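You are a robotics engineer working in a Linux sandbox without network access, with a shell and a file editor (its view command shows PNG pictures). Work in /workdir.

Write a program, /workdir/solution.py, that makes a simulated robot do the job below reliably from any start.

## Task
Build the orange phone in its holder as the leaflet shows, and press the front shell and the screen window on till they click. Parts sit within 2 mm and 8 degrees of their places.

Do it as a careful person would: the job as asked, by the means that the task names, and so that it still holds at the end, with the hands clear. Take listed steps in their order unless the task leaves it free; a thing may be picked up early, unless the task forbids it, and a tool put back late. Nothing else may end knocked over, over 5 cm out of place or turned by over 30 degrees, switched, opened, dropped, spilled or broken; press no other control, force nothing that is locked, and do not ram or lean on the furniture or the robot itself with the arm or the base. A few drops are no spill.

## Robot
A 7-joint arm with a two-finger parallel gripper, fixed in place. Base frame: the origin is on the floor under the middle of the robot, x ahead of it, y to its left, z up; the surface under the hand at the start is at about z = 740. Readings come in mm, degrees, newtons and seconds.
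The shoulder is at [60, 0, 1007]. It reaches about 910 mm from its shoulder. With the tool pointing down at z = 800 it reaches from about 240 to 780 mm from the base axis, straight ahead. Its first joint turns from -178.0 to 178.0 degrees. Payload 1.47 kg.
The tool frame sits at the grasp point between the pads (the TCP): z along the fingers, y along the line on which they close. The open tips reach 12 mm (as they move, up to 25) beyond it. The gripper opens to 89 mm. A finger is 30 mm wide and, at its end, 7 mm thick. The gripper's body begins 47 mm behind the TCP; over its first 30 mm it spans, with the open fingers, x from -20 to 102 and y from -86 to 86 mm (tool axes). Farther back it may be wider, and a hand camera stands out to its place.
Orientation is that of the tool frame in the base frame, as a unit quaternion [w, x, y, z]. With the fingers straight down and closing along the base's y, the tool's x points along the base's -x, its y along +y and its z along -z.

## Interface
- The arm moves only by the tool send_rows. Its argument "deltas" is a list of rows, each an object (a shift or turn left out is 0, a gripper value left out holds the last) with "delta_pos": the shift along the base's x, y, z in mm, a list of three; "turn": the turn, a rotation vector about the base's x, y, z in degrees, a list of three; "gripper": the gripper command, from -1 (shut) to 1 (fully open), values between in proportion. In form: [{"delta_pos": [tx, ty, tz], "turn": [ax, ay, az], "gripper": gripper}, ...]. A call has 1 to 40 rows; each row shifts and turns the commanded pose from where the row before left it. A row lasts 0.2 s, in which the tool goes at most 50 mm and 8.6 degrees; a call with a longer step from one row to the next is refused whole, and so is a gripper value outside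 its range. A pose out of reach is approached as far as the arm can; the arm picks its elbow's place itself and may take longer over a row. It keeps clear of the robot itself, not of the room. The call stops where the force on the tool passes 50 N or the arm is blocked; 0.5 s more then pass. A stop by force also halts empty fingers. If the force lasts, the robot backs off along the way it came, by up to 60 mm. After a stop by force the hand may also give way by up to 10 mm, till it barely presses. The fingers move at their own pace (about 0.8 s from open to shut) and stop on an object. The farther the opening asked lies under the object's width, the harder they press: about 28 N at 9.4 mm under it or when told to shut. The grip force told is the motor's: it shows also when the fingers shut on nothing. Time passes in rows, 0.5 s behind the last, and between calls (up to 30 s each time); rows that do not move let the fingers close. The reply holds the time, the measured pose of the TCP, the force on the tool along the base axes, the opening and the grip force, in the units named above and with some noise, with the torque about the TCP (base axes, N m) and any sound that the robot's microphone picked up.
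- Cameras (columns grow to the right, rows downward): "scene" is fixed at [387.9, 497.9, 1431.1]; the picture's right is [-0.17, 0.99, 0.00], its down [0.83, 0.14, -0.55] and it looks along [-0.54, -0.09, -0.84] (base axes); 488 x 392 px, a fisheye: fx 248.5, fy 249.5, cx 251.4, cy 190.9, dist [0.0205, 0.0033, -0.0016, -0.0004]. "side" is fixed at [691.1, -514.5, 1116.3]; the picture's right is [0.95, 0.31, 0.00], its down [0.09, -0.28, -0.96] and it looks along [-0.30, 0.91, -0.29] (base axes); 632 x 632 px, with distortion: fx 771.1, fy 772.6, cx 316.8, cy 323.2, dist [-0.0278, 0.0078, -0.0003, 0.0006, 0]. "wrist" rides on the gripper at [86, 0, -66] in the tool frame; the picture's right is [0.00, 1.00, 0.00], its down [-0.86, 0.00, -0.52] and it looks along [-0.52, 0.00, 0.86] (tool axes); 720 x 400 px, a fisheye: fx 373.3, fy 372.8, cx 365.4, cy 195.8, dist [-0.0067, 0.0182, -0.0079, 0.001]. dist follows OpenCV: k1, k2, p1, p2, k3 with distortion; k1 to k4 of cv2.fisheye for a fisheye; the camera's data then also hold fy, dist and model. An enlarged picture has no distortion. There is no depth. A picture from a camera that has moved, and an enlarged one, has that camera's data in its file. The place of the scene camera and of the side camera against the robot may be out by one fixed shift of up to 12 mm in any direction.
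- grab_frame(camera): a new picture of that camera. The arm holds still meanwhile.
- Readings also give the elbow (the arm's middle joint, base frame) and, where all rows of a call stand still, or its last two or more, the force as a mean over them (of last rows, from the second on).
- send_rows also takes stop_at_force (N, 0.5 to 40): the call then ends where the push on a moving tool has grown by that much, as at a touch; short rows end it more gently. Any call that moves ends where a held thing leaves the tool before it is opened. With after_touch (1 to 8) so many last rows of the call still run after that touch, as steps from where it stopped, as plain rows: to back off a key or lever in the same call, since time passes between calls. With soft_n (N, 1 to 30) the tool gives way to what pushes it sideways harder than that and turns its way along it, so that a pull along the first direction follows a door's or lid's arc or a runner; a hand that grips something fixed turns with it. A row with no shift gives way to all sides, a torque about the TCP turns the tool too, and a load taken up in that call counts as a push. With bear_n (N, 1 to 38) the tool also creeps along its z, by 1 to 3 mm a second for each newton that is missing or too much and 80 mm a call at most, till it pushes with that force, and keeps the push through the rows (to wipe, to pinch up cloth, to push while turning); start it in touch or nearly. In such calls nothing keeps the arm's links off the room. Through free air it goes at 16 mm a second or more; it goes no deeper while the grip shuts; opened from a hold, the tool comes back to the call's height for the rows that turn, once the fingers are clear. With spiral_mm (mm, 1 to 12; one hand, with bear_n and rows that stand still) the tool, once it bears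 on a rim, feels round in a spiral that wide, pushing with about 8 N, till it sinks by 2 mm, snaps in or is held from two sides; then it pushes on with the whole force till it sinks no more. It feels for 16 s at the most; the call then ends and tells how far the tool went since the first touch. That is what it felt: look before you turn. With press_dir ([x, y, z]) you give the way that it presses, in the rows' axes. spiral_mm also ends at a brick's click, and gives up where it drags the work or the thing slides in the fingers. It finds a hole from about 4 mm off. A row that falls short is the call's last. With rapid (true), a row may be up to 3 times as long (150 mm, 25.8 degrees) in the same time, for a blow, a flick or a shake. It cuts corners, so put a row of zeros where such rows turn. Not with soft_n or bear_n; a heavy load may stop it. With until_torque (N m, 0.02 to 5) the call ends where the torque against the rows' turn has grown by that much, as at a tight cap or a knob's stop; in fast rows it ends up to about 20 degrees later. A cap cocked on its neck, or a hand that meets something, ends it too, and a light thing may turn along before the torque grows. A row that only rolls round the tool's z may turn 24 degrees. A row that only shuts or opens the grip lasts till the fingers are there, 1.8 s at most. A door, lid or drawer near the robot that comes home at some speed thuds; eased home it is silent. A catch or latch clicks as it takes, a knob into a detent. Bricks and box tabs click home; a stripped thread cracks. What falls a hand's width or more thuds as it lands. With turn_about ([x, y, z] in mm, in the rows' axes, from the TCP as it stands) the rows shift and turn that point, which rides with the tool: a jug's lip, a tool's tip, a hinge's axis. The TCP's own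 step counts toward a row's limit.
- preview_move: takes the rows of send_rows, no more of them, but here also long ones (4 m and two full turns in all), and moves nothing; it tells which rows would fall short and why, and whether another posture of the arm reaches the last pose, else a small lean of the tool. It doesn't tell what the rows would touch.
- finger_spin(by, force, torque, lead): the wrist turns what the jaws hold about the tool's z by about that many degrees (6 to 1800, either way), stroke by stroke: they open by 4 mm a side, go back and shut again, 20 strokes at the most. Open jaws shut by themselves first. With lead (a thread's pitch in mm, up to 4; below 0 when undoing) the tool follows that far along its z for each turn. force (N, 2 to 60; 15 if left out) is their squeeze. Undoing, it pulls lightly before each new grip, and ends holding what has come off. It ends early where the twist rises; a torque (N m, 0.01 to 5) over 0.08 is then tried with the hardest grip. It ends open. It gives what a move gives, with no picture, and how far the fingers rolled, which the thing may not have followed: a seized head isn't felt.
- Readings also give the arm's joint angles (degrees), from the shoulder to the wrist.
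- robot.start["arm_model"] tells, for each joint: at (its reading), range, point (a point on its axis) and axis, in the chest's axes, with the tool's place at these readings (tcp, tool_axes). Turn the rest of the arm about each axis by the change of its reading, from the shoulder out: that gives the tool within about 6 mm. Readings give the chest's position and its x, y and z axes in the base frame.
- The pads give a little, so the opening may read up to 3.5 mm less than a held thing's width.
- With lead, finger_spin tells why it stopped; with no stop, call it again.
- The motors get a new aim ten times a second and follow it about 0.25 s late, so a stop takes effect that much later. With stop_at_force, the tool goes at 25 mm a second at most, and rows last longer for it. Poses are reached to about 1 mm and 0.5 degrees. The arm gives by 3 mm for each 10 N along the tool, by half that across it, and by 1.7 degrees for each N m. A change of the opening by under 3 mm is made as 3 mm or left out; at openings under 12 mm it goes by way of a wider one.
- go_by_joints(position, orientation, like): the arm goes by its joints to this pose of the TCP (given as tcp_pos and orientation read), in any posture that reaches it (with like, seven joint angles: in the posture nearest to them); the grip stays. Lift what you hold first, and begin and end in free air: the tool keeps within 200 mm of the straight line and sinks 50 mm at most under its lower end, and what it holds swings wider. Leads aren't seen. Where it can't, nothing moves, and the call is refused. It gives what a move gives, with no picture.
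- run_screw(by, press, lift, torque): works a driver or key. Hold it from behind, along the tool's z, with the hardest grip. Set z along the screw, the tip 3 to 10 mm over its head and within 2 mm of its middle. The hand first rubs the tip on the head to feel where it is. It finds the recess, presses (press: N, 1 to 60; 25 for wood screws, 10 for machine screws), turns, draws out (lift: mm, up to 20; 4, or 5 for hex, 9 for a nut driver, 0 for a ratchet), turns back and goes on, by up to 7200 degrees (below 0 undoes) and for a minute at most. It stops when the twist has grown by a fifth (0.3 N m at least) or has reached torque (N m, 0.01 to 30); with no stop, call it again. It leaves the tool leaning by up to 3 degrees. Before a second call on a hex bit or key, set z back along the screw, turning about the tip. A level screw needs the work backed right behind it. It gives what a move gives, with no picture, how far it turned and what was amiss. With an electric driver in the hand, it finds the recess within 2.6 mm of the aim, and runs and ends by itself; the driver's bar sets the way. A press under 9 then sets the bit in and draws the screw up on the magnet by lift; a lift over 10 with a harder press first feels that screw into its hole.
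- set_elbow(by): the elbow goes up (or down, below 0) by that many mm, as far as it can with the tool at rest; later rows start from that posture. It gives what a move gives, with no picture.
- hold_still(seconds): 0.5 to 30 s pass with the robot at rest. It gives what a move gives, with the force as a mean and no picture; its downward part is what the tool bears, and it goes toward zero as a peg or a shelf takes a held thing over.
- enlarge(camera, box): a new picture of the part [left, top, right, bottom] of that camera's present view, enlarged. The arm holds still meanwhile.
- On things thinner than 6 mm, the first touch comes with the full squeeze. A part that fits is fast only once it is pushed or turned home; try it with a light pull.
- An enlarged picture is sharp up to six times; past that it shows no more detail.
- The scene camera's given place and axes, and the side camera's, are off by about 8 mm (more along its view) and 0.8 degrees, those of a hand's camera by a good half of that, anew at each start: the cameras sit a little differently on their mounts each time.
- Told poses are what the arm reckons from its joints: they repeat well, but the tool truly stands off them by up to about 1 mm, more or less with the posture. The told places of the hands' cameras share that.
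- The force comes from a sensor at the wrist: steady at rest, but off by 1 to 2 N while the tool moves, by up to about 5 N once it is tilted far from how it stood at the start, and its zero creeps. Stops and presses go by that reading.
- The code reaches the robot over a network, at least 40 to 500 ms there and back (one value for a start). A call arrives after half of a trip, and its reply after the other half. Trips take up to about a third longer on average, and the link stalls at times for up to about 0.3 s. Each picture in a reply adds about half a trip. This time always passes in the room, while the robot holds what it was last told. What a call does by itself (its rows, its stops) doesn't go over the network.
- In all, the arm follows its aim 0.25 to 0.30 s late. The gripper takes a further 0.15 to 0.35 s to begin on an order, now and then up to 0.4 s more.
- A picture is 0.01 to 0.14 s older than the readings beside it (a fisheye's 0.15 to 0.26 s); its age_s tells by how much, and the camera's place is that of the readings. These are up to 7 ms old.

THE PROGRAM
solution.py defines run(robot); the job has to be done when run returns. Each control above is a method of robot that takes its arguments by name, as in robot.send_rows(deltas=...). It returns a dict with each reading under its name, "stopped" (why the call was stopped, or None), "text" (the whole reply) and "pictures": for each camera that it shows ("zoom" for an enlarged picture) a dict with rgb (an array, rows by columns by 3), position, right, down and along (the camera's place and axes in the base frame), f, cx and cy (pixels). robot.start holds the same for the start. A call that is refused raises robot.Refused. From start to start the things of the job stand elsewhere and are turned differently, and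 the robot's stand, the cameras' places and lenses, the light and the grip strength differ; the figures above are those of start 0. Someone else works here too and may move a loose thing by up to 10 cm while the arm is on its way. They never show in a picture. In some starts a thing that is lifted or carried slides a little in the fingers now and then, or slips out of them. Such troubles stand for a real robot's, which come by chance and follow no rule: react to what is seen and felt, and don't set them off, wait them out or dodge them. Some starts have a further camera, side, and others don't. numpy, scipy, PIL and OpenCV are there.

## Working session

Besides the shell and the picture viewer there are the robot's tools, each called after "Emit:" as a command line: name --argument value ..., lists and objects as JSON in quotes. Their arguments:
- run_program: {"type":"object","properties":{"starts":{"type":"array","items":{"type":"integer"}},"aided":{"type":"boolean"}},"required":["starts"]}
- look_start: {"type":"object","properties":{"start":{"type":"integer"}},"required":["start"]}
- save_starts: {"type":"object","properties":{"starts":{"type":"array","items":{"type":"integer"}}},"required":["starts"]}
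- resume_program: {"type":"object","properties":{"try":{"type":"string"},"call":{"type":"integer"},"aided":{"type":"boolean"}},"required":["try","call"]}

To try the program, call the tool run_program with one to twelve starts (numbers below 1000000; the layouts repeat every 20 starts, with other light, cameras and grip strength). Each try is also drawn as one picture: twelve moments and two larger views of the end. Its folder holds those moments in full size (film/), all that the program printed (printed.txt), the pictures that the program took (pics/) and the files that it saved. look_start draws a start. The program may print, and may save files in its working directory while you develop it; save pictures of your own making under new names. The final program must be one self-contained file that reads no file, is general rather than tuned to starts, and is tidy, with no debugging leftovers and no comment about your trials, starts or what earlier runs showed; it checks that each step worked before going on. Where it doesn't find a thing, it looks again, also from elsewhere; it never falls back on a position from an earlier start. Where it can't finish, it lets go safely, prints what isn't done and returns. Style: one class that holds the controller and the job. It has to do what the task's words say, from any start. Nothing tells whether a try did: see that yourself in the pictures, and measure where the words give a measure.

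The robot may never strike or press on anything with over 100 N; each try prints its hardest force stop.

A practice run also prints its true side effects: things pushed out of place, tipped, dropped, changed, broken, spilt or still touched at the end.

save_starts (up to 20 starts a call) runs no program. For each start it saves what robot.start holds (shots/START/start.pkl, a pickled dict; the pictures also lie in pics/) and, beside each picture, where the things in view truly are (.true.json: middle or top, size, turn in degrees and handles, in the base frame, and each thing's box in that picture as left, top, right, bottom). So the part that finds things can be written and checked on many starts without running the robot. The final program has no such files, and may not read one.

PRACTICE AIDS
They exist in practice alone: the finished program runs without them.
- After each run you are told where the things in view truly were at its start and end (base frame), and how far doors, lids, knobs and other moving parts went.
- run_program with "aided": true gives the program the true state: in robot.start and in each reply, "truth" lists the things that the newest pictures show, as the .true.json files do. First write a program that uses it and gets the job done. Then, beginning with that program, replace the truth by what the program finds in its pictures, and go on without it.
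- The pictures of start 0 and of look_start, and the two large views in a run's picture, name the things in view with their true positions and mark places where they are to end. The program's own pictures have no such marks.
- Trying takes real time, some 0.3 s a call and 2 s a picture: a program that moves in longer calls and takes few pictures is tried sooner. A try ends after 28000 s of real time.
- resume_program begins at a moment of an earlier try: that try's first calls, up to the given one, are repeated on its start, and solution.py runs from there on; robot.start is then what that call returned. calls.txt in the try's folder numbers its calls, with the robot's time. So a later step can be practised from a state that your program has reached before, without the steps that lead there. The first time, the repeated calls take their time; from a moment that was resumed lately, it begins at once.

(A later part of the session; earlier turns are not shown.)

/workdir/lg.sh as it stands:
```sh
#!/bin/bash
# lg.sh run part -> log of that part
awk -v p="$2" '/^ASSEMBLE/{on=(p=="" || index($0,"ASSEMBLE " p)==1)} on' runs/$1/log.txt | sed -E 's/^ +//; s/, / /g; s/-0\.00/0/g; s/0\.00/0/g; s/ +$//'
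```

Emit:
run_program --starts '[40,42,43,44,45,46,48,50,52,55,57,59]'

```text
start 40: the program ran to its end; ended at 1033 s after 502 calls; force stops 0; side effects: none; picture: runs/023_start40/film.png
truly, at the start (base frame, mm): rear housing middle [343.0, 436.0, 752.0], turned -47.0 degrees; phone cell middle [580.0, 249.0, 756.0], turned -44.0 degrees; ringer middle [626.0, 210.0, 756.0], turned -44.0 degrees; vibrator motor middle [491.0, 152.0, 756.0], turned -44.0 degrees; rear camera middle [534.0, 110.0, 756.0], turned -44.0 degrees; torch diode middle [456.0, 117.0, 756.0], turned -44.0 degrees; torch diode middle [499.0, 75.0, 756.0], turned -44.0 degrees; earphone connector middle [574.0, 66.0, 756.0], turned -44.0 degrees; aerial strip middle [547.0, 176.0, 756.0], turned -44.0 degrees; charging connector middle [540.0, 31.0, 756.0], turned -44.0 degrees; mouthpiece capsule middle [421.0, 81.0, 756.0], turned -44.0 degrees; main board middle [648.0, 138.0, 754.0], turned -44.0 degrees; phone screen middle [251.0, 350.0, 755.0], turned -47.0 degrees; earpiece middle [464.0, 39.0, 755.0], turned -44.0 degrees; call key strip middle [261.0, 232.0, 757.0], turned -47.0 degrees; number pad middle [195.0, 297.0, 757.0], turned -47.0 degrees
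truly, at the end (base frame, mm): rear housing middle [462.0, 264.0, 756.0], turned -45.0 degrees; phone cell middle [452.0, 254.0, 755.0], turned -45.0 degrees; ringer middle [473.0, 293.0, 755.0], turned -47.0 degrees; vibrator motor middle [492.0, 272.0, 755.0], turned -45.0 degrees; rear camera middle [496.0, 296.0, 755.0], turned -45.0 degrees; torch diode middle [512.0, 299.0, 755.0], turned -45.0 degrees; torch diode middle [497.0, 315.0, 755.0], turned -44.0 degrees; earphone connector middle [482.0, 312.0, 755.0], turned -45.0 degrees; aerial strip middle [427.0, 229.0, 755.0], turned -45.0 degrees; charging connector middle [414.0, 227.0, 755.0], turned -45.0 degrees; mouthpiece capsule middle [428.0, 214.0, 755.0], turned -43.0 degrees; main board middle [462.0, 264.0, 760.0], turned -45.0 degrees; phone screen middle [480.0, 281.0, 762.0], turned -45.0 degrees; earpiece middle [504.0, 305.0, 762.0], turned -45.0 degrees; call key strip middle [261.0, 232.0, 757.0], turned -47.0 degrees; number pad middle [195.0, 297.0, 757.0], turned -47.0 degrees
cell:1/3 FAIL number :0/0 | fitted 14

start 42: the program ran to its end; ended at 384 s after 192 calls; force stops 0; side effects: none; picture: runs/023_start42/film.png
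truly, at the start (base frame, mm): rear housing middle [361.0, 400.0, 752.0], turned -30.0 degrees; phone cell middle [623.0, 213.0, 756.0], turned -42.0 degrees; ringer middle [670.0, 176.0, 756.0], turned -42.0 degrees; vibrator motor middle [537.0, 113.0, 756.0], turned -42.0 degrees; rear camera middle [581.0, 73.0, 756.0], turned -42.0 degrees; torch diode middle [503.0, 76.0, 756.0], turned -42.0 degrees; torch diode middle [547.0, 36.0, 756.0], turned -42.0 degrees; earphone connector middle [622.0, 29.0, 756.0], turned -42.0 degrees; aerial strip middle [592.0, 138.0, 756.0], turned -42.0 degrees; charging connector middle [590.0, -6.0, 756.0], turned -42.0 degrees; mouthpiece capsule middle [469.0, 39.0, 756.0], turned -42.0 degrees; main board middle [694.0, 105.0, 754.0], turned -42.0 degrees; phone screen middle [296.0, 307.0, 755.0], turned -41.0 degrees; earpiece middle [513.0, -1.0, 755.0], turned -42.0 degrees; call key strip middle [317.0, 190.0, 757.0], turned -41.0 degrees; number pad middle [245.0, 248.0, 757.0], turned -41.0 degrees
truly, at the end (base frame, mm): rear housing middle [498.0, 229.0, 756.0], turned -45.0 degrees; phone cell middle [488.0, 219.0, 755.0], turned -45.0 degrees; ringer middle [670.0, 176.0, 756.0], turned -42.0 degrees; vibrator motor middle [528.0, 236.0, 755.0], turned -45.0 degrees; rear camera middle [581.0, 73.0, 756.0], turned -42.0 degrees; torch diode middle [503.0, 76.0, 756.0], turned -42.0 degrees; torch diode middle [547.0, 36.0, 756.0], turned -42.0 degrees; earphone connector middle [622.0, 29.0, 756.0], turned -42.0 degrees; aerial strip middle [592.0, 138.0, 756.0], turned -42.0 degrees; charging connector middle [590.0, -6.0, 756.0], turned -42.0 degrees; mouthpiece capsule middle [469.0, 39.0, 756.0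], turned -42.0 degrees; main board middle [694.0, 105.0, 754.0], turned -42.0 degrees; phone screen middle [296.0, 307.0, 755.0], turned -41.0 degrees; earpiece middle [513.0, -1.0, 755.0], turned -42.0 degrees; call key strip middle [317.0, 190.0, 757.0], turned -41.0 degrees; number pad middle [245.0, 248.0, 757.0], turned -41.0 degrees
cell:1/4 FAIL ringer:0/0 | fitted 3

start 43: the program ran to its end; ended at 502 s after 259 calls; force stops 0; side effects: none; picture: runs/023_start43/film.png
truly, at the start (base frame, mm): rear housing middle [519.0, 483.0, 752.0], turned -45.0 degrees; phone cell middle [769.0, 294.0, 756.0], turned -47.0 degrees; ringer middle [813.0, 253.0, 756.0], turned -47.0 degrees; vibrator motor middle [676.0, 200.0, 756.0], turned -47.0 degrees; rear camera middle [717.0, 157.0, 756.0], turned -47.0 degrees; torch diode middle [640.0, 166.0, 756.0], turned -47.0 degrees; torch diode middle [681.0, 122.0, 756.0], turned -47.0 degrees; earphone connector middle [756.0, 110.0, 756.0], turned -47.0 degrees; aerial strip middle [733.0, 221.0, 756.0], turned -47.0 degrees; charging connector middle [721.0, 77.0, 756.0], turned -47.0 degrees; mouthpiece capsule middle [604.0, 131.0, 756.0], turned -47.0 degrees; main board middle [833.0, 180.0, 754.0], turned -47.0 degrees; phone screen middle [430.0, 393.0, 755.0], turned -45.0 degrees; earpiece middle [645.0, 88.0, 755.0], turned -47.0 degrees; call key strip middle [444.0, 276.0, 757.0], turned -45.0 degrees; number pad middle [376.0, 338.0, 757.0], turned -45.0 degrees
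truly, at the end (base frame, mm): rear housing middle [633.0, 306.0, 759.0], turned -45.0 degrees; phone cell middle [630.0, 289.0, 759.0], turned -45.0 degrees; ringer middle [813.0, 253.0, 756.0], turned -47.0 degrees; vibrator motor middle [676.0, 200.0, 756.0], turned -47.0 degrees; rear camera middle [717.0, 157.0, 756.0], turned -47.0 degrees; torch diode middle [640.0, 166.0, 756.0], turned -47.0 degrees; torch diode middle [681.0, 122.0, 756.0], turned -47.0 degrees; earphone connector middle [756.0, 110.0, 756.0], turned -47.0 degrees; aerial strip middle [733.0, 221.0, 756.0], turned -47.0 degrees; charging connector middle [721.0, 77.0, 756.0], turned -47.0 degrees; mouthpiece capsule middle [604.0, 131.0, 756.0], turned -47.0 degrees; main board middle [833.0, 180.0, 754.0], turned -47.0 degrees; phone screen middle [430.0, 393.0, 755.0], turned -45.0 degrees; earpiece middle [645.0, 88.0, 755.0], turned -47.0 degrees; call key strip middle [444.0, 276.0, 757.0], turned -45.0 degrees; number pad middle [376.0, 338.0, 757.0], turned -45.0 degrees
FAIL cell:3/11 | fitted 1

start 44: the program ran to its end; ended at 345 s after 196 calls; force stops 0; side effects: none; picture: runs/023_start44/film.png
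truly, at the start (base frame, mm): rear housing middle [514.0, 128.0, 752.0], turned -92.0 degrees; phone cell middle [538.0, -200.0, 756.0], turned -85.0 degrees; ringer middle [548.0, -260.0, 756.0], turned -85.0 degrees; vibrator motor middle [407.0, -216.0, 756.0], turned -85.0 degrees; rear camera middle [412.0, -275.0, 756.0], turned -85.0 degrees; torch diode middle [357.0, -220.0, 756.0], turned -85.0 degrees; torch diode middle [363.0, -280.0, 756.0], turned -85.0 degrees; earphone connector middle [414.0, -336.0, 756.0], turned -85.0 degrees; aerial strip middle [465.0, -235.0, 756.0], turned -85.0 degrees; charging connector middle [366.0, -340.0, 756.0], turned -85.0 degrees; mouthpiece capsule middle [308.0, -224.0, 756.0], turned -85.0 degrees; main board middle [517.0, -329.0, 754.0], turned -85.0 degrees; phone screen middle [388.0, 132.0, 755.0], turned -92.0 degrees; earpiece middle [313.0, -284.0, 755.0], turned -85.0 degrees; call key strip middle [311.0, 43.0, 757.0], turned -92.0 degrees; number pad middle [311.0, 135.0, 757.0], turned -92.0 degrees
truly, at the end (base frame, mm): rear housing middle [464.0, -90.0, 756.0], turned -90.0 degrees; phone cell middle [449.0, -90.0, 755.0], turned -90.0 degrees; ringer middle [548.0, -260.0, 756.0], turned -85.0 degrees; vibrator motor middle [491.0, -107.0, 755.0], turned -90.0 degrees; rear camera middle [412.0, -275.0, 756.0], turned -85.0 degrees; torch diode middle [357.0, -220.0, 756.0], turned -85.0 degrees; torch diode middle [363.0, -280.0, 756.0], turned -85.0 degrees; earphone connector middle [414.0, -336.0, 756.0], turned -85.0 degrees; aerial strip middle [465.0, -235.0, 756.0], turned -85.0 degrees; charging connector middle [366.0, -340.0, 756.0], turned -85.0 degrees; mouthpiece capsule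 middle [308.0, -224.0, 756.0], turned -85.0 degrees; main board middle [517.0, -329.0, 754.0], turned -85.0 degrees; phone screen middle [388.0, 132.0, 755.0], turned -92.0 degrees; earpiece middle [313.0, -284.0, 755.0], turned -85.0 degrees; call key strip middle [311.0, 43.0, 757.0], turned -92.0 degrees; number pad middle [311.0, 135.0, 757.0], turned -92.0 degrees
cell:1/9 FAIL ringer:0/0 | fitted 3

start 45: the program ran to its end; ended at 358 s after 155 calls; force stops 0; side effects: none; picture: runs/023_start45/film.png
truly, at the start (base frame, mm): rear housing middle [516.0, 71.0, 752.0], turned -92.0 degrees; phone cell middle [535.0, -254.0, 756.0], turned -91.0 degrees; ringer middle [538.0, -314.0, 756.0], turned -91.0 degrees; vibrator motor middle [403.0, -257.0, 756.0], turned -91.0 degrees; rear camera middle [402.0, -317.0, 756.0], turned -91.0 degrees; torch diode middle [353.0, -256.0, 756.0], turned -91.0 degrees; torch diode middle [352.0, -316.0, 756.0], turned -91.0 degrees; earphone connector middle [398.0, -377.0, 756.0], turned -91.0 degrees; aerial strip middle [459.0, -281.0, 756.0], turned -91.0 degrees; charging connector middle [350.0, -376.0, 756.0], turned -91.0 degrees; mouthpiece capsule middle [303.0, -256.0, 756.0], turned -91.0 degrees; main board middle [502.0, -380.0, 754.0], turned -91.0 degrees; phone screen middle [390.0, 76.0, 755.0], turned -92.0 degrees; earpiece middle [302.0, -316.0, 755.0], turned -91.0 degrees; call key strip middle [312.0, -13.0, 757.0], turned -92.0 degrees; number pad middle [313.0, 80.0, 757.0], turned -92.0 degrees
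truly, at the end (base frame, mm): rear housing middle [464.0, -140.0, 756.0], turned -90.0 degrees; phone cell middle [450.0, -140.0, 755.0], turned -90.0 degrees; ringer middle [538.0, -314.0, 756.0], turned -91.0 degrees; vibrator motor middle [461.0, -219.0, 747.0], turned 17.0 degrees; rear camera middle [402.0, -317.0, 756.0], turned -91.0 degrees; torch diode middle [353.0, -256.0, 756.0], turned -91.0 degrees; torch diode middle [352.0, -316.0, 756.0], turned -91.0 degrees; earphone connector middle [398.0, -377.0, 756.0], turned -91.0 degrees; aerial strip middle [459.0, -281.0, 756.0], turned -91.0 degrees; charging connector middle [350.0, -376.0, 756.0], turned -91.0 degrees; mouthpiece capsule middle [303.0, -256.0, 756.0], turned -91.0 degrees; main board middle [502.0, -380.0, 754.0], turned -91.0 degrees; phone screen middle [390.0, 76.0, 755.0], turned -92.0 degrees; earpiece middle [302.0, -316.0, 755.0], turned -91.0 degrees; call key strip middle [312.0, -13.0, 757.0], turned -92.0 degrees; number pad middle [313.0, 80.0, 757.0], turned -92.0 degrees
FAIL motor:1/0 | fitted 2

start 46: the program ran to its end; ended at 373 s after 153 calls; force stops 0; side effects: none; picture: runs/023_start46/film.png
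truly, at the start (base frame, mm): rear housing middle [513.0, 36.0, 752.0], turned -88.0 degrees; phone cell middle [547.0, -281.0, 756.0], turned -91.0 degrees; ringer middle [551.0, -341.0, 756.0], turned -91.0 degrees; vibrator motor middle [415.0, -283.0, 756.0], turned -91.0 degrees; rear camera middle [415.0, -343.0, 756.0], turned -91.0 degrees; torch diode middle [365.0, -283.0, 756.0], turned -91.0 degrees; torch diode middle [365.0, -343.0, 756.0], turned -91.0 degrees; earphone connector middle [410.0, -403.0, 756.0], turned -91.0 degrees; aerial strip middle [471.0, -308.0, 756.0], turned -91.0 degrees; charging connector middle [362.0, -403.0, 756.0], turned -91.0 degrees; mouthpiece capsule middle [315.0, -282.0, 756.0], turned -91.0 degrees; main board middle [514.0, -406.0, 754.0], turned -91.0 degrees; phone screen middle [387.0, 31.0, 755.0], turned -88.0 degrees; earpiece middle [315.0, -342.0, 755.0], turned -91.0 degrees; call key strip middle [317.0, -64.0, 757.0], turned -88.0 degrees; number pad middle [310.0, 28.0, 757.0], turned -88.0 degrees
truly, at the end (base frame, mm): rear housing middle [464.0, -190.0, 756.0], turned -90.0 degrees; phone cell middle [450.0, -190.0, 755.0], turned -90.0 degrees; ringer middle [551.0, -341.0, 756.0], turned -91.0 degrees; vibrator motor middle [491.0, -206.0, 755.0], turned -90.0 degrees; rear camera middle [415.0, -343.0, 756.0], turned -91.0 degrees; torch diode middle [365.0, -283.0, 756.0], turned -91.0 degrees; torch diode middle [365.0, -343.0, 756.0], turned -91.0 degrees; earphone connector middle [410.0, -403.0, 756.0], turned -91.0 degrees; aerial strip middle [471.0, -308.0, 756.0], turned -91.0 degrees; charging connector middle [362.0, -403.0, 756.0], turned -91.0 degrees; mouthpiece capsule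 middle [315.0, -282.0, 756.0], turned -91.0 degrees; main board middle [514.0, -406.0, 754.0], turned -91.0 degrees; phone screen middle [387.0, 31.0, 755.0], turned -88.0 degrees; earpiece middle [315.0, -342.0, 755.0], turned -91.0 degrees; call key strip middle [317.0, -64.0, 757.0], turned -88.0 degrees; number pad middle [310.0, 28.0, 757.0], turned -88.0 degrees
cell:1/3 FAIL ringer:0/0 | fitted 3

start 48: the program ran to its end; ended at 306 s after 170 calls; force stops 0; side effects: none; picture: runs/023_start48/film.png
truly, at the start (base frame, mm): rear housing middle [506.0, 114.0, 752.0], turned -89.0 degrees; phone cell middle [556.0, -191.0, 756.0], turned -90.0 degrees; ringer middle [560.0, -251.0, 756.0], turned -90.0 degrees; vibrator motor middle [424.0, -195.0, 756.0], turned -90.0 degrees; rear camera middle [424.0, -255.0, 756.0], turned -90.0 degrees; torch diode middle [374.0, -195.0, 756.0], turned -90.0 degrees; torch diode middle [374.0, -255.0, 756.0], turned -90.0 degrees; earphone connector middle [420.0, -315.0, 756.0], turned -90.0 degrees; aerial strip middle [480.0, -219.0, 756.0], turned -90.0 degrees; charging connector middle [372.0, -315.0, 756.0], turned -90.0 degrees; mouthpiece capsule middle [324.0, -195.0, 756.0], turned -90.0 degrees; main board middle [524.0, -317.0, 754.0], turned -90.0 degrees; phone screen middle [380.0, 112.0, 755.0], turned -89.0 degrees; earpiece middle [324.0, -255.0, 755.0], turned -90.0 degrees; call key strip middle [308.0, 19.0, 757.0], turned -89.0 degrees; number pad middle [303.0, 111.0, 757.0], turned -89.0 degrees
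truly, at the end (base frame, mm): rear housing middle [464.0, -90.0, 756.0], turned -90.0 degrees; phone cell middle [450.0, -90.0, 755.0], turned -90.0 degrees; ringer middle [560.0, -251.0, 756.0], turned -90.0 degrees; vibrator motor middle [491.0, -106.0, 755.0], turned -90.0 degrees; rear camera middle [424.0, -255.0, 756.0], turned -90.0 degrees; torch diode middle [374.0, -195.0, 756.0], turned -90.0 degrees; torch diode middle [374.0, -255.0, 756.0], turned -90.0 degrees; earphone connector middle [420.0, -315.0, 756.0], turned -90.0 degrees; aerial strip middle [480.0, -219.0, 756.0], turned -90.0 degrees; charging connector middle [372.0, -315.0, 756.0], turned -90.0 degrees; mouthpiece capsule middle [324.0, -195.0, 756.0], turned -90.0 degrees; main board middle [524.0, -317.0, 754.0], turned -90.0 degrees; phone screen middle [380.0, 112.0, 755.0], turned -89.0 degrees; earpiece middle [324.0, -255.0, 755.0], turned -90.0 degrees; call key strip middle [308.0, 19.0, 757.0], turned -89.0 degrees; number pad middle [303.0, 111.0, 757.0], turned -89.0 degrees
cell:1/3 FAIL ringer:0/0 | fitted 3

start 50: the program ran to its end; ended at 761 s after 382 calls; force stops 0; side effects: none; picture: runs/023_start50/film.png
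truly, at the start (base frame, mm): rear housing middle [524.0, 483.0, 752.0], turned -47.0 degrees; phone cell middle [782.0, 282.0, 756.0], turned -45.0 degrees; ringer middle [827.0, 243.0, 756.0], turned -45.0 degrees; vibrator motor middle [691.0, 187.0, 756.0], turned -45.0 degrees; rear camera middle [734.0, 144.0, 756.0], turned -45.0 degrees; torch diode middle [656.0, 151.0, 756.0], turned -45.0 degrees; torch diode middle [698.0, 109.0, 756.0], turned -45.0 degrees; earphone connector middle [773.0, 99.0, 756.0], turned -45.0 degrees; aerial strip middle [748.0, 209.0, 756.0], turned -45.0 degrees; charging connector middle [739.0, 65.0, 756.0], turned -45.0 degrees; mouthpiece capsule middle [620.0, 116.0, 756.0], turned -45.0 degrees; main board middle [848.0, 171.0, 754.0], turned -45.0 degrees; phone screen middle [431.0, 397.0, 755.0], turned -47.0 degrees; earpiece middle [663.0, 74.0, 755.0], turned -45.0 degrees; call key strip middle [439.0, 279.0, 757.0], turned -47.0 degrees; number pad middle [375.0, 345.0, 757.0], turned -47.0 degrees
truly, at the end (base frame, mm): rear housing middle [629.0, 310.0, 759.0], turned -45.0 degrees; phone cell middle [629.0, 290.0, 759.0], turned -45.0 degrees; ringer middle [827.0, 243.0, 756.0], turned -45.0 degrees; vibrator motor middle [691.0, 187.0, 756.0], turned -45.0 degrees; rear camera middle [734.0, 144.0, 756.0], turned -45.0 degrees; torch diode middle [656.0, 151.0, 756.0], turned -45.0 degrees; torch diode middle [698.0, 109.0, 756.0], turned -45.0 degrees; earphone connector middle [773.0, 99.0, 756.0], turned -45.0 degrees; aerial strip middle [748.0, 209.0, 756.0], turned -45.0 degrees; charging connector middle [739.0, 65.0, 756.0], turned -45.0 degrees; mouthpiece capsule middle [620.0, 116.0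, 756.0], turned -45.0 degrees; main board middle [848.0, 171.0, 754.0], turned -45.0 degrees; phone screen middle [431.0, 397.0, 755.0], turned -47.0 degrees; earpiece middle [663.0, 74.0, 755.0], turned -45.0 degrees; call key strip middle [439.0, 279.0, 757.0], turned -47.0 degrees; number pad middle [375.0, 345.0, 757.0], turned -47.0 degrees
FAIL cell:3/29 | fitted 1

start 52: the program ran to its end; ended at 1626 s after 686 calls; force stops 0; side effects: none; picture: runs/023_start52/film.png
truly, at the start (base frame, mm): rear housing middle [426.0, 519.0, 752.0], turned -46.0 degrees; phone cell middle [676.0, 304.0, 756.0], turned -47.0 degrees; ringer middle [720.0, 263.0, 756.0], turned -47.0 degrees; vibrator motor middle [583.0, 211.0, 756.0], turned -47.0 degrees; rear camera middle [624.0, 167.0, 756.0], turned -47.0 degrees; torch diode middle [547.0, 176.0, 756.0], turned -47.0 degrees; torch diode middle [588.0, 133.0, 756.0], turned -47.0 degrees; earphone connector middle [662.0, 121.0, 756.0], turned -47.0 degrees; aerial strip middle [640.0, 232.0, 756.0], turned -47.0 degrees; charging connector middle [628.0, 88.0, 756.0], turned -47.0 degrees; mouthpiece capsule middle [510.0, 142.0, 756.0], turned -47.0 degrees; main board middle [739.0, 191.0, 754.0], turned -47.0 degrees; phone screen middle [336.0, 431.0, 755.0], turned -46.0 degrees; earpiece middle [551.0, 98.0, 755.0], turned -47.0 degrees; call key strip middle [347.0, 314.0, 757.0], turned -46.0 degrees; number pad middle [281.0, 377.0, 757.0], turned -46.0 degrees
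truly, at the end (base frame, mm): rear housing middle [533.0, 335.0, 756.0], turned -45.0 degrees; phone cell middle [523.0, 325.0, 755.0], turned -45.0 degrees; ringer middle [544.0, 363.0, 755.0], turned -46.0 degrees; vibrator motor middle [563.0, 343.0, 755.0], turned -45.0 degrees; rear camera middle [567.0, 366.0, 755.0], turned -45.0 degrees; torch diode middle [567.0, 385.0, 755.0], turned -45.0 degrees; torch diode middle [583.0, 369.0, 755.0], turned -45.0 degrees; earphone connector middle [553.0, 382.0, 755.0], turned -45.0 degrees; aerial strip middle [498.0, 300.0, 755.0], turned -45.0 degrees; charging connector middle [485.0, 297.0, 755.0], turned -45.0 degrees; mouthpiece capsule middle [498.0, 284.0, 755.0], turned -46.0 degrees; main board middle [533.0, 335.0, 760.0], turned -45.0 degrees; phone screen middle [549.0, 352.0, 762.0], turned -45.0 degrees; earpiece middle [574.0, 376.0, 762.0], turned -45.0 degrees; call key strip middle [522.0, 324.0, 763.0], turned -45.0 degrees; number pad middle [502.0, 304.0, 763.0], turned -45.0 degrees
shell:1/3 | fitted 18

start 55: the program ran to its end; ended at 318 s after 143 calls; force stops 0; side effects: none; picture: runs/023_start55/film.png
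truly, at the start (base frame, mm): rear housing middle [453.0, 339.0, 752.0], turned -51.0 degrees; phone cell middle [705.0, 136.0, 756.0], turned -46.0 degrees; ringer middle [750.0, 96.0, 756.0], turned -46.0 degrees; vibrator motor middle [614.0, 41.0, 756.0], turned -46.0 degrees; rear camera middle [656.0, -2.0, 756.0], turned -46.0 degrees; torch diode middle [578.0, 6.0, 756.0], turned -46.0 degrees; torch diode middle [620.0, -37.0, 756.0], turned -46.0 degrees; earphone connector middle [695.0, -48.0, 756.0], turned -46.0 degrees; aerial strip middle [671.0, 63.0, 756.0], turned -46.0 degrees; charging connector middle [661.0, -81.0, 756.0], turned -46.0 degrees; mouthpiece capsule middle [542.0, -29.0, 756.0], turned -46.0 degrees; main board middle [771.0, 24.0, 754.0], turned -46.0 degrees; phone screen middle [355.0, 260.0, 755.0], turned -51.0 degrees; earpiece middle [584.0, -72.0, 755.0], turned -46.0 degrees; call key strip middle [355.0, 142.0, 757.0], turned -51.0 degrees; number pad middle [295.0, 212.0, 757.0], turned -51.0 degrees
truly, at the end (base frame, mm): rear housing middle [569.0, 158.0, 756.0], turned -45.0 degrees; phone cell middle [559.0, 148.0, 755.0], turned -45.0 degrees; ringer middle [750.0, 96.0, 756.0], turned -46.0 degrees; vibrator motor middle [599.0, 166.0, 755.0], turned -45.0 degrees; rear camera middle [656.0, -2.0, 756.0], turned -46.0 degrees; torch diode middle [578.0, 6.0, 756.0], turned -46.0 degrees; torch diode middle [620.0, -37.0, 756.0], turned -46.0 degrees; earphone connector middle [695.0, -48.0, 756.0], turned -46.0 degrees; aerial strip middle [671.0, 63.0, 756.0], turned -46.0 degrees; charging connector middle [661.0, -81.0, 756.0], turned -46.0 degrees; mouthpiece capsule middle [542.0, -29.0, 756.0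], turned -46.0 degrees; main board middle [771.0, 24.0, 754.0], turned -46.0 degrees; phone screen middle [355.0, 260.0, 755.0], turned -51.0 degrees; earpiece middle [584.0, -72.0, 755.0], turned -46.0 degrees; call key strip middle [355.0, 142.0, 757.0], turned -51.0 degrees; number pad middle [295.0, 212.0, 757.0], turned -51.0 degrees
FAIL ringer:0/0 | fitted 3

start 57: the program ran to its end; ended at 300 s after 143 calls; force stops 0; side effects: none; picture: runs/023_start57/film.png
truly, at the start (base frame, mm): rear housing middle [424.0, 383.0, 752.0], turned -45.0 degrees; phone cell middle [681.0, 169.0, 756.0], turned -47.0 degrees; ringer middle [724.0, 128.0, 756.0], turned -47.0 degrees; vibrator motor middle [587.0, 77.0, 756.0], turned -47.0 degrees; rear camera middle [628.0, 33.0, 756.0], turned -47.0 degrees; torch diode middle [550.0, 43.0, 756.0], turned -47.0 degrees; torch diode middle [591.0, -1.0, 756.0], turned -47.0 degrees; earphone connector middle [666.0, -14.0, 756.0], turned -47.0 degrees; aerial strip middle [644.0, 97.0, 756.0], turned -47.0 degrees; charging connector middle [630.0, -47.0, 756.0], turned -47.0 degrees; mouthpiece capsule middle [514.0, 8.0, 756.0], turned -47.0 degrees; main board middle [743.0, 55.0, 754.0], turned -47.0 degrees; phone screen middle [334.0, 293.0, 755.0], turned -45.0 degrees; earpiece middle [554.0, -35.0, 755.0], turned -47.0 degrees; call key strip middle [347.0, 176.0, 757.0], turned -45.0 degrees; number pad middle [280.0, 239.0, 757.0], turned -45.0 degrees
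truly, at the end (base frame, mm): rear housing middle [533.0, 193.0, 756.0], turned -45.0 degrees; phone cell middle [523.0, 183.0, 755.0], turned -45.0 degrees; ringer middle [724.0, 128.0, 756.0], turned -47.0 degrees; vibrator motor middle [564.0, 200.0, 755.0], turned -45.0 degrees; rear camera middle [628.0, 33.0, 756.0], turned -47.0 degrees; torch diode middle [550.0, 43.0, 756.0], turned -47.0 degrees; torch diode middle [591.0, -1.0, 756.0], turned -47.0 degrees; earphone connector middle [666.0, -14.0, 756.0], turned -47.0 degrees; aerial strip middle [644.0, 97.0, 756.0], turned -47.0 degrees; charging connector middle [630.0, -47.0, 756.0], turned -47.0 degrees; mouthpiece capsule middle [514.0, 8.0, 756.0], turned -47.0 degrees; main board middle [743.0, 55.0, 754.0], turned -47.0 degrees; phone screen middle [334.0, 293.0, 755.0], turned -45.0 degrees; earpiece middle [554.0, -35.0, 755.0], turned -47.0 degrees; call key strip middle [347.0, 176.0, 757.0], turned -45.0 degrees; number pad middle [280.0, 239.0, 757.0], turned -45.0 degrees
FAIL ringer:0/0 | fitted 3

start 59: the program ran to its end; ended at 191 s after 79 calls; force stops 0; side effects: none; picture: runs/023_start59/film.png
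truly, at the start (base frame, mm): rear housing middle [303.0, 496.0, 752.0], turned -44.0 degrees; phone cell middle [563.0, 270.0, 756.0], turned -45.0 degrees; ringer middle [608.0, 230.0, 756.0], turned -45.0 degrees; vibrator motor middle [472.0, 174.0, 756.0], turned -45.0 degrees; rear camera middle [515.0, 131.0, 756.0], turned -45.0 degrees; torch diode middle [437.0, 138.0, 756.0], turned -45.0 degrees; torch diode middle [479.0, 96.0, 756.0], turned -45.0 degrees; earphone connector middle [554.0, 86.0, 756.0], turned -45.0 degrees; aerial strip middle [529.0, 196.0, 756.0], turned -45.0 degrees; charging connector middle [520.0, 52.0, 756.0], turned -45.0 degrees; mouthpiece capsule middle [402.0, 103.0, 756.0], turned -45.0 degrees; main board middle [629.0, 158.0, 754.0], turned -45.0 degrees; phone screen middle [216.0, 404.0, 755.0], turned -44.0 degrees; earpiece middle [444.0, 61.0, 755.0], turned -45.0 degrees; call key strip middle [232.0, 287.0, 757.0], turned -44.0 degrees; number pad middle [163.0, 349.0, 757.0], turned -44.0 degrees
truly, at the end (base frame, mm): rear housing middle [303.0, 496.0, 752.0], turned -44.0 degrees; phone cell middle [563.0, 270.0, 756.0], turned -45.0 degrees; ringer middle [608.0, 230.0, 756.0], turned -45.0 degrees; vibrator motor middle [472.0, 174.0, 756.0], turned -45.0 degrees; rear camera middle [515.0, 131.0, 756.0], turned -45.0 degrees; torch diode middle [437.0, 138.0, 756.0], turned -45.0 degrees; torch diode middle [479.0, 96.0, 756.0], turned -45.0 degrees; earphone connector middle [554.0, 86.0, 756.0], turned -45.0 degrees; aerial strip middle [529.0, 196.0, 756.0], turned -45.0 degrees; charging connector middle [520.0, 52.0, 756.0], turned -45.0 degrees; mouthpiece capsule middle [402.0, 103.0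, 756.0], turned -45.0 degrees; main board middle [629.0, 158.0, 754.0], turned -45.0 degrees; phone screen middle [216.0, 404.0, 755.0], turned -44.0 degrees; earpiece middle [444.0, 61.0, 755.0], turned -45.0 degrees; call key strip middle [232.0, 287.0, 757.0], turned -44.0 degrees; number pad middle [163.0, 349.0, 757.0], turned -44.0 degrees
FAIL housing:0/0 | fitted 0
```

```bash
cd /workdir; python sm.py 023 -p housing cell motor ringer | cut -c1-230; ./lg.sh 023_start57 ringer | cut -c1-170 | head -24
```

```text
housing
  40   PT(1.3,10,0.1) T[0.1 0.1 -0.0] | #22 f0.96 (0.2 0.0 0) proud -0.44 ok
  42   PT(1.9,10,0.2) T[0.1 0.2 -0.4] | #22 f0.97 (0.3 -0.1 0) proud -0.00 ok
  43   PT(1.4,10,0.3) T[0.1 0.2 -0.3] | #22 f0.99 (0.3 -0.3 0) proud -0.40 ok
  44   PT(1.5,10,-1.1) T[0.3 -0.1 0.1] | #21 f0.99 (0.1 -0.0 0) proud -0.13 ok
  45   PT(1.9,10,0.7) T[0.6 -0.0 -0.1] T[0.4 0.1 -0.2] | #32 f0.93 (0.1 0.2 0) proud -0.03 ok
  46   PT(1.9,10,-0.3) T[-0.1 0.1 -0.0] | #22 f0.96 (-0.2 -0.1 -0) proud -0.02 ok
  48   PT(1.7,10,-0.9) T[-0.3 0.1 0.8] | #21 f0.97 (-0.0 0.0 -0) proud 0.34 ok
  50   PT(2.1,10,-1.1) T[0.1 0.2 0.3] | #22 f0.90 (0.0 -0.2 0) proud -0.09 ok
  52   PT(1.8,10,-0.5) F[-0.0 0.3 -0.4] | #28 f0.91 (-0.2 0.1 0) proud -0.48 ok
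  55   PT(1.3,10,-0.0) T[-0.1 0.2 -0.2] | #22 f0.87 (-0.2 0.4 -0) proud 0.43 ok
  57   PT(1.7,10,-0.1) T[0.1 0.1 0.1] | #22 f0.95 (-0.2 -0.2 0) proud -0.19 ok
  59   x S1 x x S5 x x x x
cell
  40   PT(3.3,20,-0.9) T[-0.1 0.2 2.1] T[-0.2 0.1 2.2] T[0.2 0.2 1.6] | #46 f0.84 (0.2 -0.5 -0) proud -0.56 ok
  42   PT(3.5,20,-0.5) T[0.0 -0.2 1.9] F[0.5 0.1 1.6] T[0.3 0.2 1.9] F[0.2 0.0 1.7] | #50 f0.58 (-0.3 -1.6 -0) proud -0.22 RUB | #53 f0.70 (-0.3 0.4 0) proud -0.15 ok
  43   PT(3.6,25,-1.6) T[-0.3 0.5 1.9] F[0.2 0.4 1.4] | #42 f0.31 (-2.2 0.7 -0) NO
  43   x S1 PT(3.8,15,0.0) T[-0.0 1.2 7.8] T[0.4 0.7 7.7] T[0.3 0.0 6.0] | #71 f0.59 (2.0 -0.9 0) proud 3.33 RUB | #74 f0.55 (-0.6 -0.8 0) proud 3.54 RUB | #77 f0.52 (-0.1 -1.3 0) proud 3.38 RUB | #80 f0.53 (-1.1 -1.7 0) proud 3.3
  43   x S1 PT(3.4,15,0.0) T[0.3 0.2 3.1] T[0.1 0.2 3.3] T[0.1 0.1 3.0] T[0.2 0.1 3.1] T[0.1 0.3 3.0] T[0.1 0.1 2.9] | #121 f0.60 (0.1 -1.6 -0) proud 3.48 RUB | #124 f0.57 (-0.3 -1.7 -0) proud 3.34 RUB | #127 f0.62 (0.5 -1.2 -0) p
  44   PT(3.6,20,-1.0) T[-0.0 -0.2 2.2] T[-0.1 0.2 2.0] T[-0.2 0.3 2.1] T[0.1 -0.2 2.5] T[0.1 -1.2 2.5] T[-0.0 -0.8 2.8] T[-0.1 0.4 1.9] T[-0.2 -0.4 2.8] T[0.4 0.3 1.7] | #69 f0.84 (-0.2 -0.5 0) proud 0.35 ok
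  45   PT(3.7,15,-0.5) F[0.0 -0.3 1.0] | #48 f0.73 (-0.3 -0.5 0) proud -0.07 ok
  46   PT(3.3,25,-0.3) T[-0.2 0.3 2.3] T[-0.3 -0.1 1.8] T[-0.0 0.0 1.6] | #46 f0.84 (-0.1 -0.5 0) proud -0.18 ok
  48   PT(3.8,25,-1.7) T[-0.0 0.2 1.8] T[-0.5 0.1 1.2] F[-0.6 0.1 0.9] | #45 f0.84 (-0.3 -0.2 0) proud 0.40 ok
  50   PT(3.6,25,-1.2) T[0.1 -0.0 2.0] T[-0.3 0.3 2.1] T[-0.1 0.4 2.0] T[-0.0 0.6 1.9] T[0.3 -0.0 1.8] F[0.1 0.3 1.9] F[0.2 1.1 1.6] T[-0.6 -0.3 2.0] F[0.7 0.6 1.9] F[-0.6 0.3 2.1] T[0.5 -0.1 1.9] F[0.1 0.8 2.2] | #82 f0.16 (2.0 0
  50   x S1 PT(4.5,15,0.0) T[0.3 0.1 6.4] T[0.6 -0.1 6.3] T[0.1 -0.0 6.2] T[0.1 0.1 6.2] T[0.3 0.4 6.5] T[0.3 -0.2 6.2] T[0.8 1.0 6.4] T[0.3 -0.1 6.3] T[0.5 0.1 6.5] T[-0.4 0.4 6.3] T[0.8 -0.6 6.2] T[0.4 1.1 6.5] | #144 f0.47 (0.1
  50   PT(3.8,15,0.0) T[0.5 0.2 6.8] T[0.6 0.4 6.1] T[0.6 0.7 6.2] T[0.4 0.0 6.2] T[-0.0 -0.2 4.2] | #184 f0.55 (-0.2 -1.6 -0) proud 3.86 RUB | #187 f0.52 (-0.5 -1.5 1) proud 3.67 RUB | #190 f0.52 (-0.4 -1.4 1) proud 3.58 RUB | #1
  52   PT(3.8,20,-1.0) F[0.0 -0.0 1.1] | #44 f0.70 (-0.0 -0.2 -0) proud -0.25 ok
  55   PT(3.4,20,-1.1) T[-0.2 -0.1 1.4] | #38 f0.70 (-0.1 -0.1 0) proud 0.08 ok
  57   PT(3.8,25,-0.4) F[0.4 0.0 0.5] | #38 f0.83 (-0.0 -0.1 0) proud -0.07 ok
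motor
  40   PT(3.7,25,-0.2) F[-0.3 -0.2 0.4] | #60 f1.00 (0.3 -0.2 0) proud -0.63 ok
  42   PT(3.5,25,-0.6) F[0.0 -0.4 0.1] | #67 f0.60 (-0.0 -0.3 0) proud -0.21 ok
  44   PT(3.3,25,-0.6) F[0.6 0.1 0.1] | #83 f1.00 (0.5 0.2 0) proud -0.16 ok
  45   PT(3.6,25,-0.4) !LOST x S1 S5 x x x x
  46   PT(3.4,25,0.5) F[0.2 0.2 -0.3] | #60 f0.96 (0.3 0.4 -0) proud -0.52 ok
  48   PT(3.1,25,-1.3) F[0.2 -0.0 0.1] | #59 f0.82 (-0.0 0.5 -0) proud 0.25 ok
  52   PT(3.6,25,0.2) F[-0.1 -0.2 1.0] | #58 f0.85 (0.2 -0.1 0) proud -0.51 ok
  55   PT(3.4,25,-0.2) F[0.0 -0.2 0.5] | #52 f0.68 (0.1 0.1 -0) proud -0.30 ok
  57   PT(3.2,25,-0.4) F[0.1 -0.3 0.5] | #52 f0.96 (0.5 -0.2 -0) proud -0.25 ok
ringer
  40   PT(1.7,25,0.2) F[-0.2 0.3 0.3] | #74 f0.86 (0.1 -0.1 -0) proud -0.47 ok
  42   x S1 x S5 x x x x
  44   x S1 x S5 x x x x
  46   x S1 x S5 x x x x
  48   x S1 x S5 x x x x
  52   PT(1.4,35,0.3) F[0.2 -0.2 0.1] | #72 f0.70 (-0.2 0.3 0) proud -0.72 ok
  55   x S1 x S5 x x x x
  57   x S1 x S5 x x x x
ASSEMBLE ringer
state 116
cand [('1.42' '[181.26 88.68]' 0) ('0.74' '[239.56 -98.40]' 0) ('0.66' '[116.17 -94.37]' 0)]
INSPECT ringer
inspect None
SURVEY 1
117 send t=256.7 p=[698.3 99.8 862.0] F=[-0.1 -0.3 0.5] o=88.9 [57 53 -70 101 89 63 -91]
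cand [('1.47' '[181.64 89.18]' 0) ('0.39' '[206.58 -41.63]' 0)]
INSPECT ringer
inspect None
SURVEY 5
119 send t=262.5 p=[358.8 251.0 943.9] F=[-0.4 0.3 0.0] o=88.9 [59 -23 -19 146 -9 44 2]
121 send t=263.6 p=[358.8 251.0 943.9] F=[-0.6 0.4 -0.2] o=88.9
REFUSED go_by_joints it found no way there; nothing moved
122 send t=266.9 p=[406.5 296.8 942.5] F=[-0.4 -0.1 0.1] o=88.9 [59 -17 -20 151 -10 14 2]
124 send t=268.0 p=[406.5 296.8 942.5] F=[-0.4 0.1 0.2] o=88.9
REFUSED go_by_joints it found no way there; nothing moved
125 send t=271.7 p=[486.7 145.2 941.7] F=[-0.2 -0.2 0.7] o=88.9 [63 -24 -49 150 -5 20 -28]
127 send t=272.8 p=[486.7 145.2 941.7] F=[-0.2 -0.1 0.6] o=88.9
128 go_b t=275.6 p=[486.9 145.1 942.1] F=[0.0 0.2 0.4] o=88.9 [119 45 -114 142 78 60 -84]
129 send t=279.1 p=[638.7 63.0 941.9] F=[-0.3 0.0 0.4] o=88.9 [68 36 -80 113 74 61 -89]
131 send t=282.7 p=[546.9 -28.1 941.8] F=[-0.1 -0.5 0.0] o=88.9 [82 28 -102 130 67 62 -101]
cand [('1.46' '[181.33 88.80]' 0) ('0.74' '[239.44 -97.95]' 0) ('0.68' '[178.69 -100.04]' 0)]
INSPECT ringer
```

```bash
cd /workdir; ./lg.sh 023_start43 cell | cut -c1-170 | sed -n '14,50p'; ./lg.sh 023_start50 cell | grep -E "housing|holder|RELEASE|CHECK|touch" | cut -c1-130 | head -44
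```

```text
PICK cell
72 send t=162.6 p=[770.5 294.0 799.3] F=[-0.1 -0.1 0.2] o=47.9
73 send t=163.7 p=[770.8 294.8 792.5] F=[-0.3 0.0 0.1] o=47.9
74 send t=171.3 p=[771.0 295.2 773.3] F=[-0.5 0.2 1.2] o=47.9  T35
touch True tip -4.38 proud -12.37
fit#29 cell f=0.74 d=[0.05 0.62 0] [0 0 0.04] at [96.44 87.92 2.62] [0 0 -1.61]
75 send t=174.0 p=[770.9 295.4 784.7] F=[-0.1 -0.1 0.3] o=47.9 [44 68 -44 62 66 48 -53]
76 send t=175.3 p=[771.0 295.4 784.9] F=[0.0 0.0 0.4] o=38.1
77 send t=177.8 p=[770.9 295.2 799.5] F=[-0.1 -0.2 -0.1] o=38.1
pick True low 3.58 lean 25 dz -1.58
INSERT cell
fit#30 cell f=0.71 d=[-0.16 0.29 0] [0 0 0.19] at [96.40 87.76 17.31] [-0.09 -0.24 -1.55]
fit#31 cell f=0.86 d=[0.04 0.40 1.35] [2.35 0.54 -0.20] at [96.44 88.17 18.66] [2.27 0.27 -1.75]
79 send t=181.5 p=[631.3 292.0 799.4] F=[-0.1 -0.1 -0.1] o=38.1 [66 46 -46 102 67 37 -64]
fit#32 cell f=0.86 d=[-0.01 0.01 0] [0 0 0.03] at [0.35 -14.37 18.73] [-0.30 -0.30 0.12]
fit#33 cell f=0.85 d=[0.02 0.11 0.25] [0.27 -0.02 0] at [0.37 -14.26 18.98] [-0.03 -0.32 0.13]
fit#34 holder f=1.00 d=[0.04 -0.27 -0.03] [0 0 -0.02] at [0.04 -0.27 -0.03] [0 0 -0.02]
fit#35 housing f=0.91 d=[0.09 0.20 0] [0 0 -0.02] at [0.41 -0.11 -0.01] [0 0 0]
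82 send t=183.7 p=[631.2 291.7 789.2] F=[-0.2 0.0 0.0] o=38.1
83 send t=185.6 p=[631.0 292.0 786.7] F=[-0.1 -0.1 0.1] o=38.1
84 send t=187.5 p=[631.1 291.9 785.6] F=[-0.1 0.1 0.1] o=38.1
85 send t=189.9 p=[631.2 292.1 784.7] F=[-0.3 -0.1 0.7] o=38.1  T7
touch True part-seat [-0.28 0.48 1.91] [-0.10 -0.16 0.14]
86 send t=191.6 p=[631.0 292.1 787.6] F=[-0.1 -0.3 -0.1] o=38.1
fit#36 cell f=0.82 d=[-0.02 0.04 0] [0 0 0.06] at [0.23 -13.92 6.93] [-0.27 -0.30 0.21]
fit#37 cell f=0.85 d=[-0.02 -0.08 -0.19] [0.31 -0.01 -0.05] at [0.21 -14.00 6.74] [0.04 -0.30 0.17]
fit#38 holder f=1.00 d=[0.08 0.23 -0.06] [0 0 0.02] at [0.08 0.23 -0.06] [0 0 0.02]
fit#39 housing f=0.87 d=[-0.23 0.01 -0.01] [0 0 0.08] at [0.18 -0.10 -0.02] [0 0 0.08]
89 send t=194.1 p=[630.9 292.0 786.3] F=[-0.3 -0.1 -0.2] o=38.1
90 send t=196.0 p=[630.9 291.5 786.0] F=[-0.1 0.0 -0.1] o=38.1
91 send t=198.1 p=[631.6 291.5 784.2] F=[-0.7 -0.1 2.1] o=38.1
touch False part-seat [0.24 0.39 1.45] [0.38 0.40 0.11]
insert True
RELEASE cell
92 send t=199.6 p=[631.3 291.5 782.8] F=[-0.3 -0.1 0.1] o=41.6
93 send t=201.1 p=[631.7 291.5 800.9] F=[-0.1 -0.3 -0.3] o=41.3
CHECK cell
touch True tip -4.09 proud -12.09
fit#34 holder f=1.00 d=[0.19 -0.30 0.01] [0 0 -0.01] at [0.19 -0.30 0.01] [0 0 -0.01]
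fit#35 housing f=0.89 d=[0.08 0.07 0] [0 0 0] at [0.08 -0.15 -0.01] [0 0 0.30]
touch True part-seat [0.14 -0.03 1.99] [0.12 -0.32 0.06]
fit#38 holder f=1.00 d=[-0.15 0.22 -0.13] [0 0 0.01] at [-0.15 0.22 -0.13] [0 0 0.01]
fit#39 housing f=0.83 d=[0.05 0 -0.01] [0 0 -0.01] at [0.13 -0.14 -0.02] [0 0 0.29]
touch True part-seat [-0.32 0.28 2.13] [-0.04 0.23 0.14]
fit#42 holder f=1.00 d=[0.08 -0.04 -0.03] [0 0 0.01] at [0.08 -0.04 -0.03] [0 0 0.01]
fit#43 housing f=0.84 d=[-0.09 0.01 -0.01] [0 0 0.05] at [0.04 -0.13 -0.02] [0 0 0.34]
touch True part-seat [-0.13 0.38 1.97] [-0.03 0.25 0]
fit#46 holder f=1.00 d=[0.06 -0.01 0.06] [0 0 0] at [0.06 -0.01 0.06] [0 0 0]
fit#47 housing f=0.85 d=[-0.01 -0.19 -0.01] [0 0 0.05] at [0.03 -0.32 -0.03] [0.01 0 0.39]
touch True part-seat [-0.01 0.58 1.92] [-0.04 0.23 0.05]
fit#50 holder f=1.00 d=[-0.09 -0.02 0] [0 0 0] at [-0.09 -0.02 0] [0 0 0]
fit#51 housing f=0.83 d=[0.31 0.02 -0.01] [0 0 -0.32] at [0.34 -0.30 -0.03] [0.01 0 0.07]
touch True part-seat [0.29 -0.04 1.81] [0.23 -0.29 -0.08]
fit#54 holder f=1.00 d=[-0.18 -0.05 0.05] [0 0 -0.01] at [-0.18 -0.05 0.05] [0 0 -0.01]
fit#55 housing f=0.86 d=[0.06 -0.08 -0.01] [0 0 -0.07] at [0.40 -0.39 -0.04] [0.01 0 0]
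touch False part-seat [0.13 0.32 1.89] [-0.24 0.17 -0.06]
fit#58 holder f=1.00 d=[0.17 0.03 -0.04] [0 0 0] at [0.17 0.03 -0.04] [0 0 0]
fit#59 housing f=0.88 d=[0 -0.02 -0.01] [0 0 -0.01] at [0.40 -0.41 -0.05] [0.01 0 -0.01]
touch False part-seat [0.16 1.05 1.60] [0.29 0.11 0.36]
fit#62 holder f=1.00 d=[-0.10 0.06 0.22] [0 0 0.01] at [-0.10 0.06 0.22] [0 0 0.01]
fit#63 housing f=0.79 d=[-0.14 0.03 -0.01] [0 0 0.14] at [0.26 -0.38 -0.05] [0.01 0 0.14]
touch True part-seat [-0.59 -0.26 2.01] [-0.15 -0.26 -0.13]
fit#66 holder f=1.00 d=[-0.32 -0.04 -0.08] [0 0 0] at [-0.32 -0.04 -0.08] [0 0 0]
fit#67 housing f=0.91 d=[-0.34 0.03 -0.01] [0 0 0.07] at [-0.08 -0.34 -0.06] [0.01 0 0.21]
touch False part-seat [0.71 0.59 1.88] [0.12 0.06 0.05]
fit#70 holder f=1.00 d=[0.38 -0.28 -0.12] [0 0 -0.01] at [0.38 -0.28 -0.12] [0 0 -0.01]
fit#71 housing f=0.88 d=[0.02 -0.02 -0.01] [0 0 0.01] at [-0.07 -0.36 -0.06] [0.02 0 0.22]
touch False part-seat [-0.62 0.35 2.11] [0.02 0.11 0.07]
fit#74 holder f=1.00 d=[-0.11 0.46 -0.09] [0 0 0] at [-0.11 0.46 -0.09] [0 0 0]
fit#75 housing f=0.91 d=[-0.31 -0.04 -0.01] [0 0 -0.22] at [-0.38 -0.40 -0.07] [0.02 0 0]
touch True part-seat [0.54 -0.09 1.91] [-0.02 0.07 -0.16]
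fit#78 holder f=1.00 d=[0.20 -0.17 -0.01] [0 0 0.01] at [0.20 -0.17 -0.01] [0 0 0.01]
fit#79 housing f=0.91 d=[0.30 0.04 -0.01] [0 0 -0.11] at [-0.08 -0.37 -0.07] [0.02 0 -0.11]
touch False part-seat [0.12 0.84 2.22] [0.12 0.06 0.30]
RELEASE cell
CHECK cell
fit#80 holder f=0.58 d=[-0.16 -0.06 0.45] [0 0 0] at [-0.16 -0.06 0.45] [0 0 0]
fit#81 housing f=0.06 d=[-0.28 -0.25 0] [0 0 0.15] at [-0.36 -0.62 -0.07] [0.02 0 0.04]
touch True tip 9.62 proud 1.70
fit#96 holder f=0.61 d=[-0.32 0.23 -0.23] [0 0 0] at [-0.32 0.23 -0.23] [0 0 0]
fit#97 housing f=0.07 d=[-0.22 0.11 0] [0 0 0.19] at [-0.30 -0.26 -0.07] [0.02 0 0.08]
```

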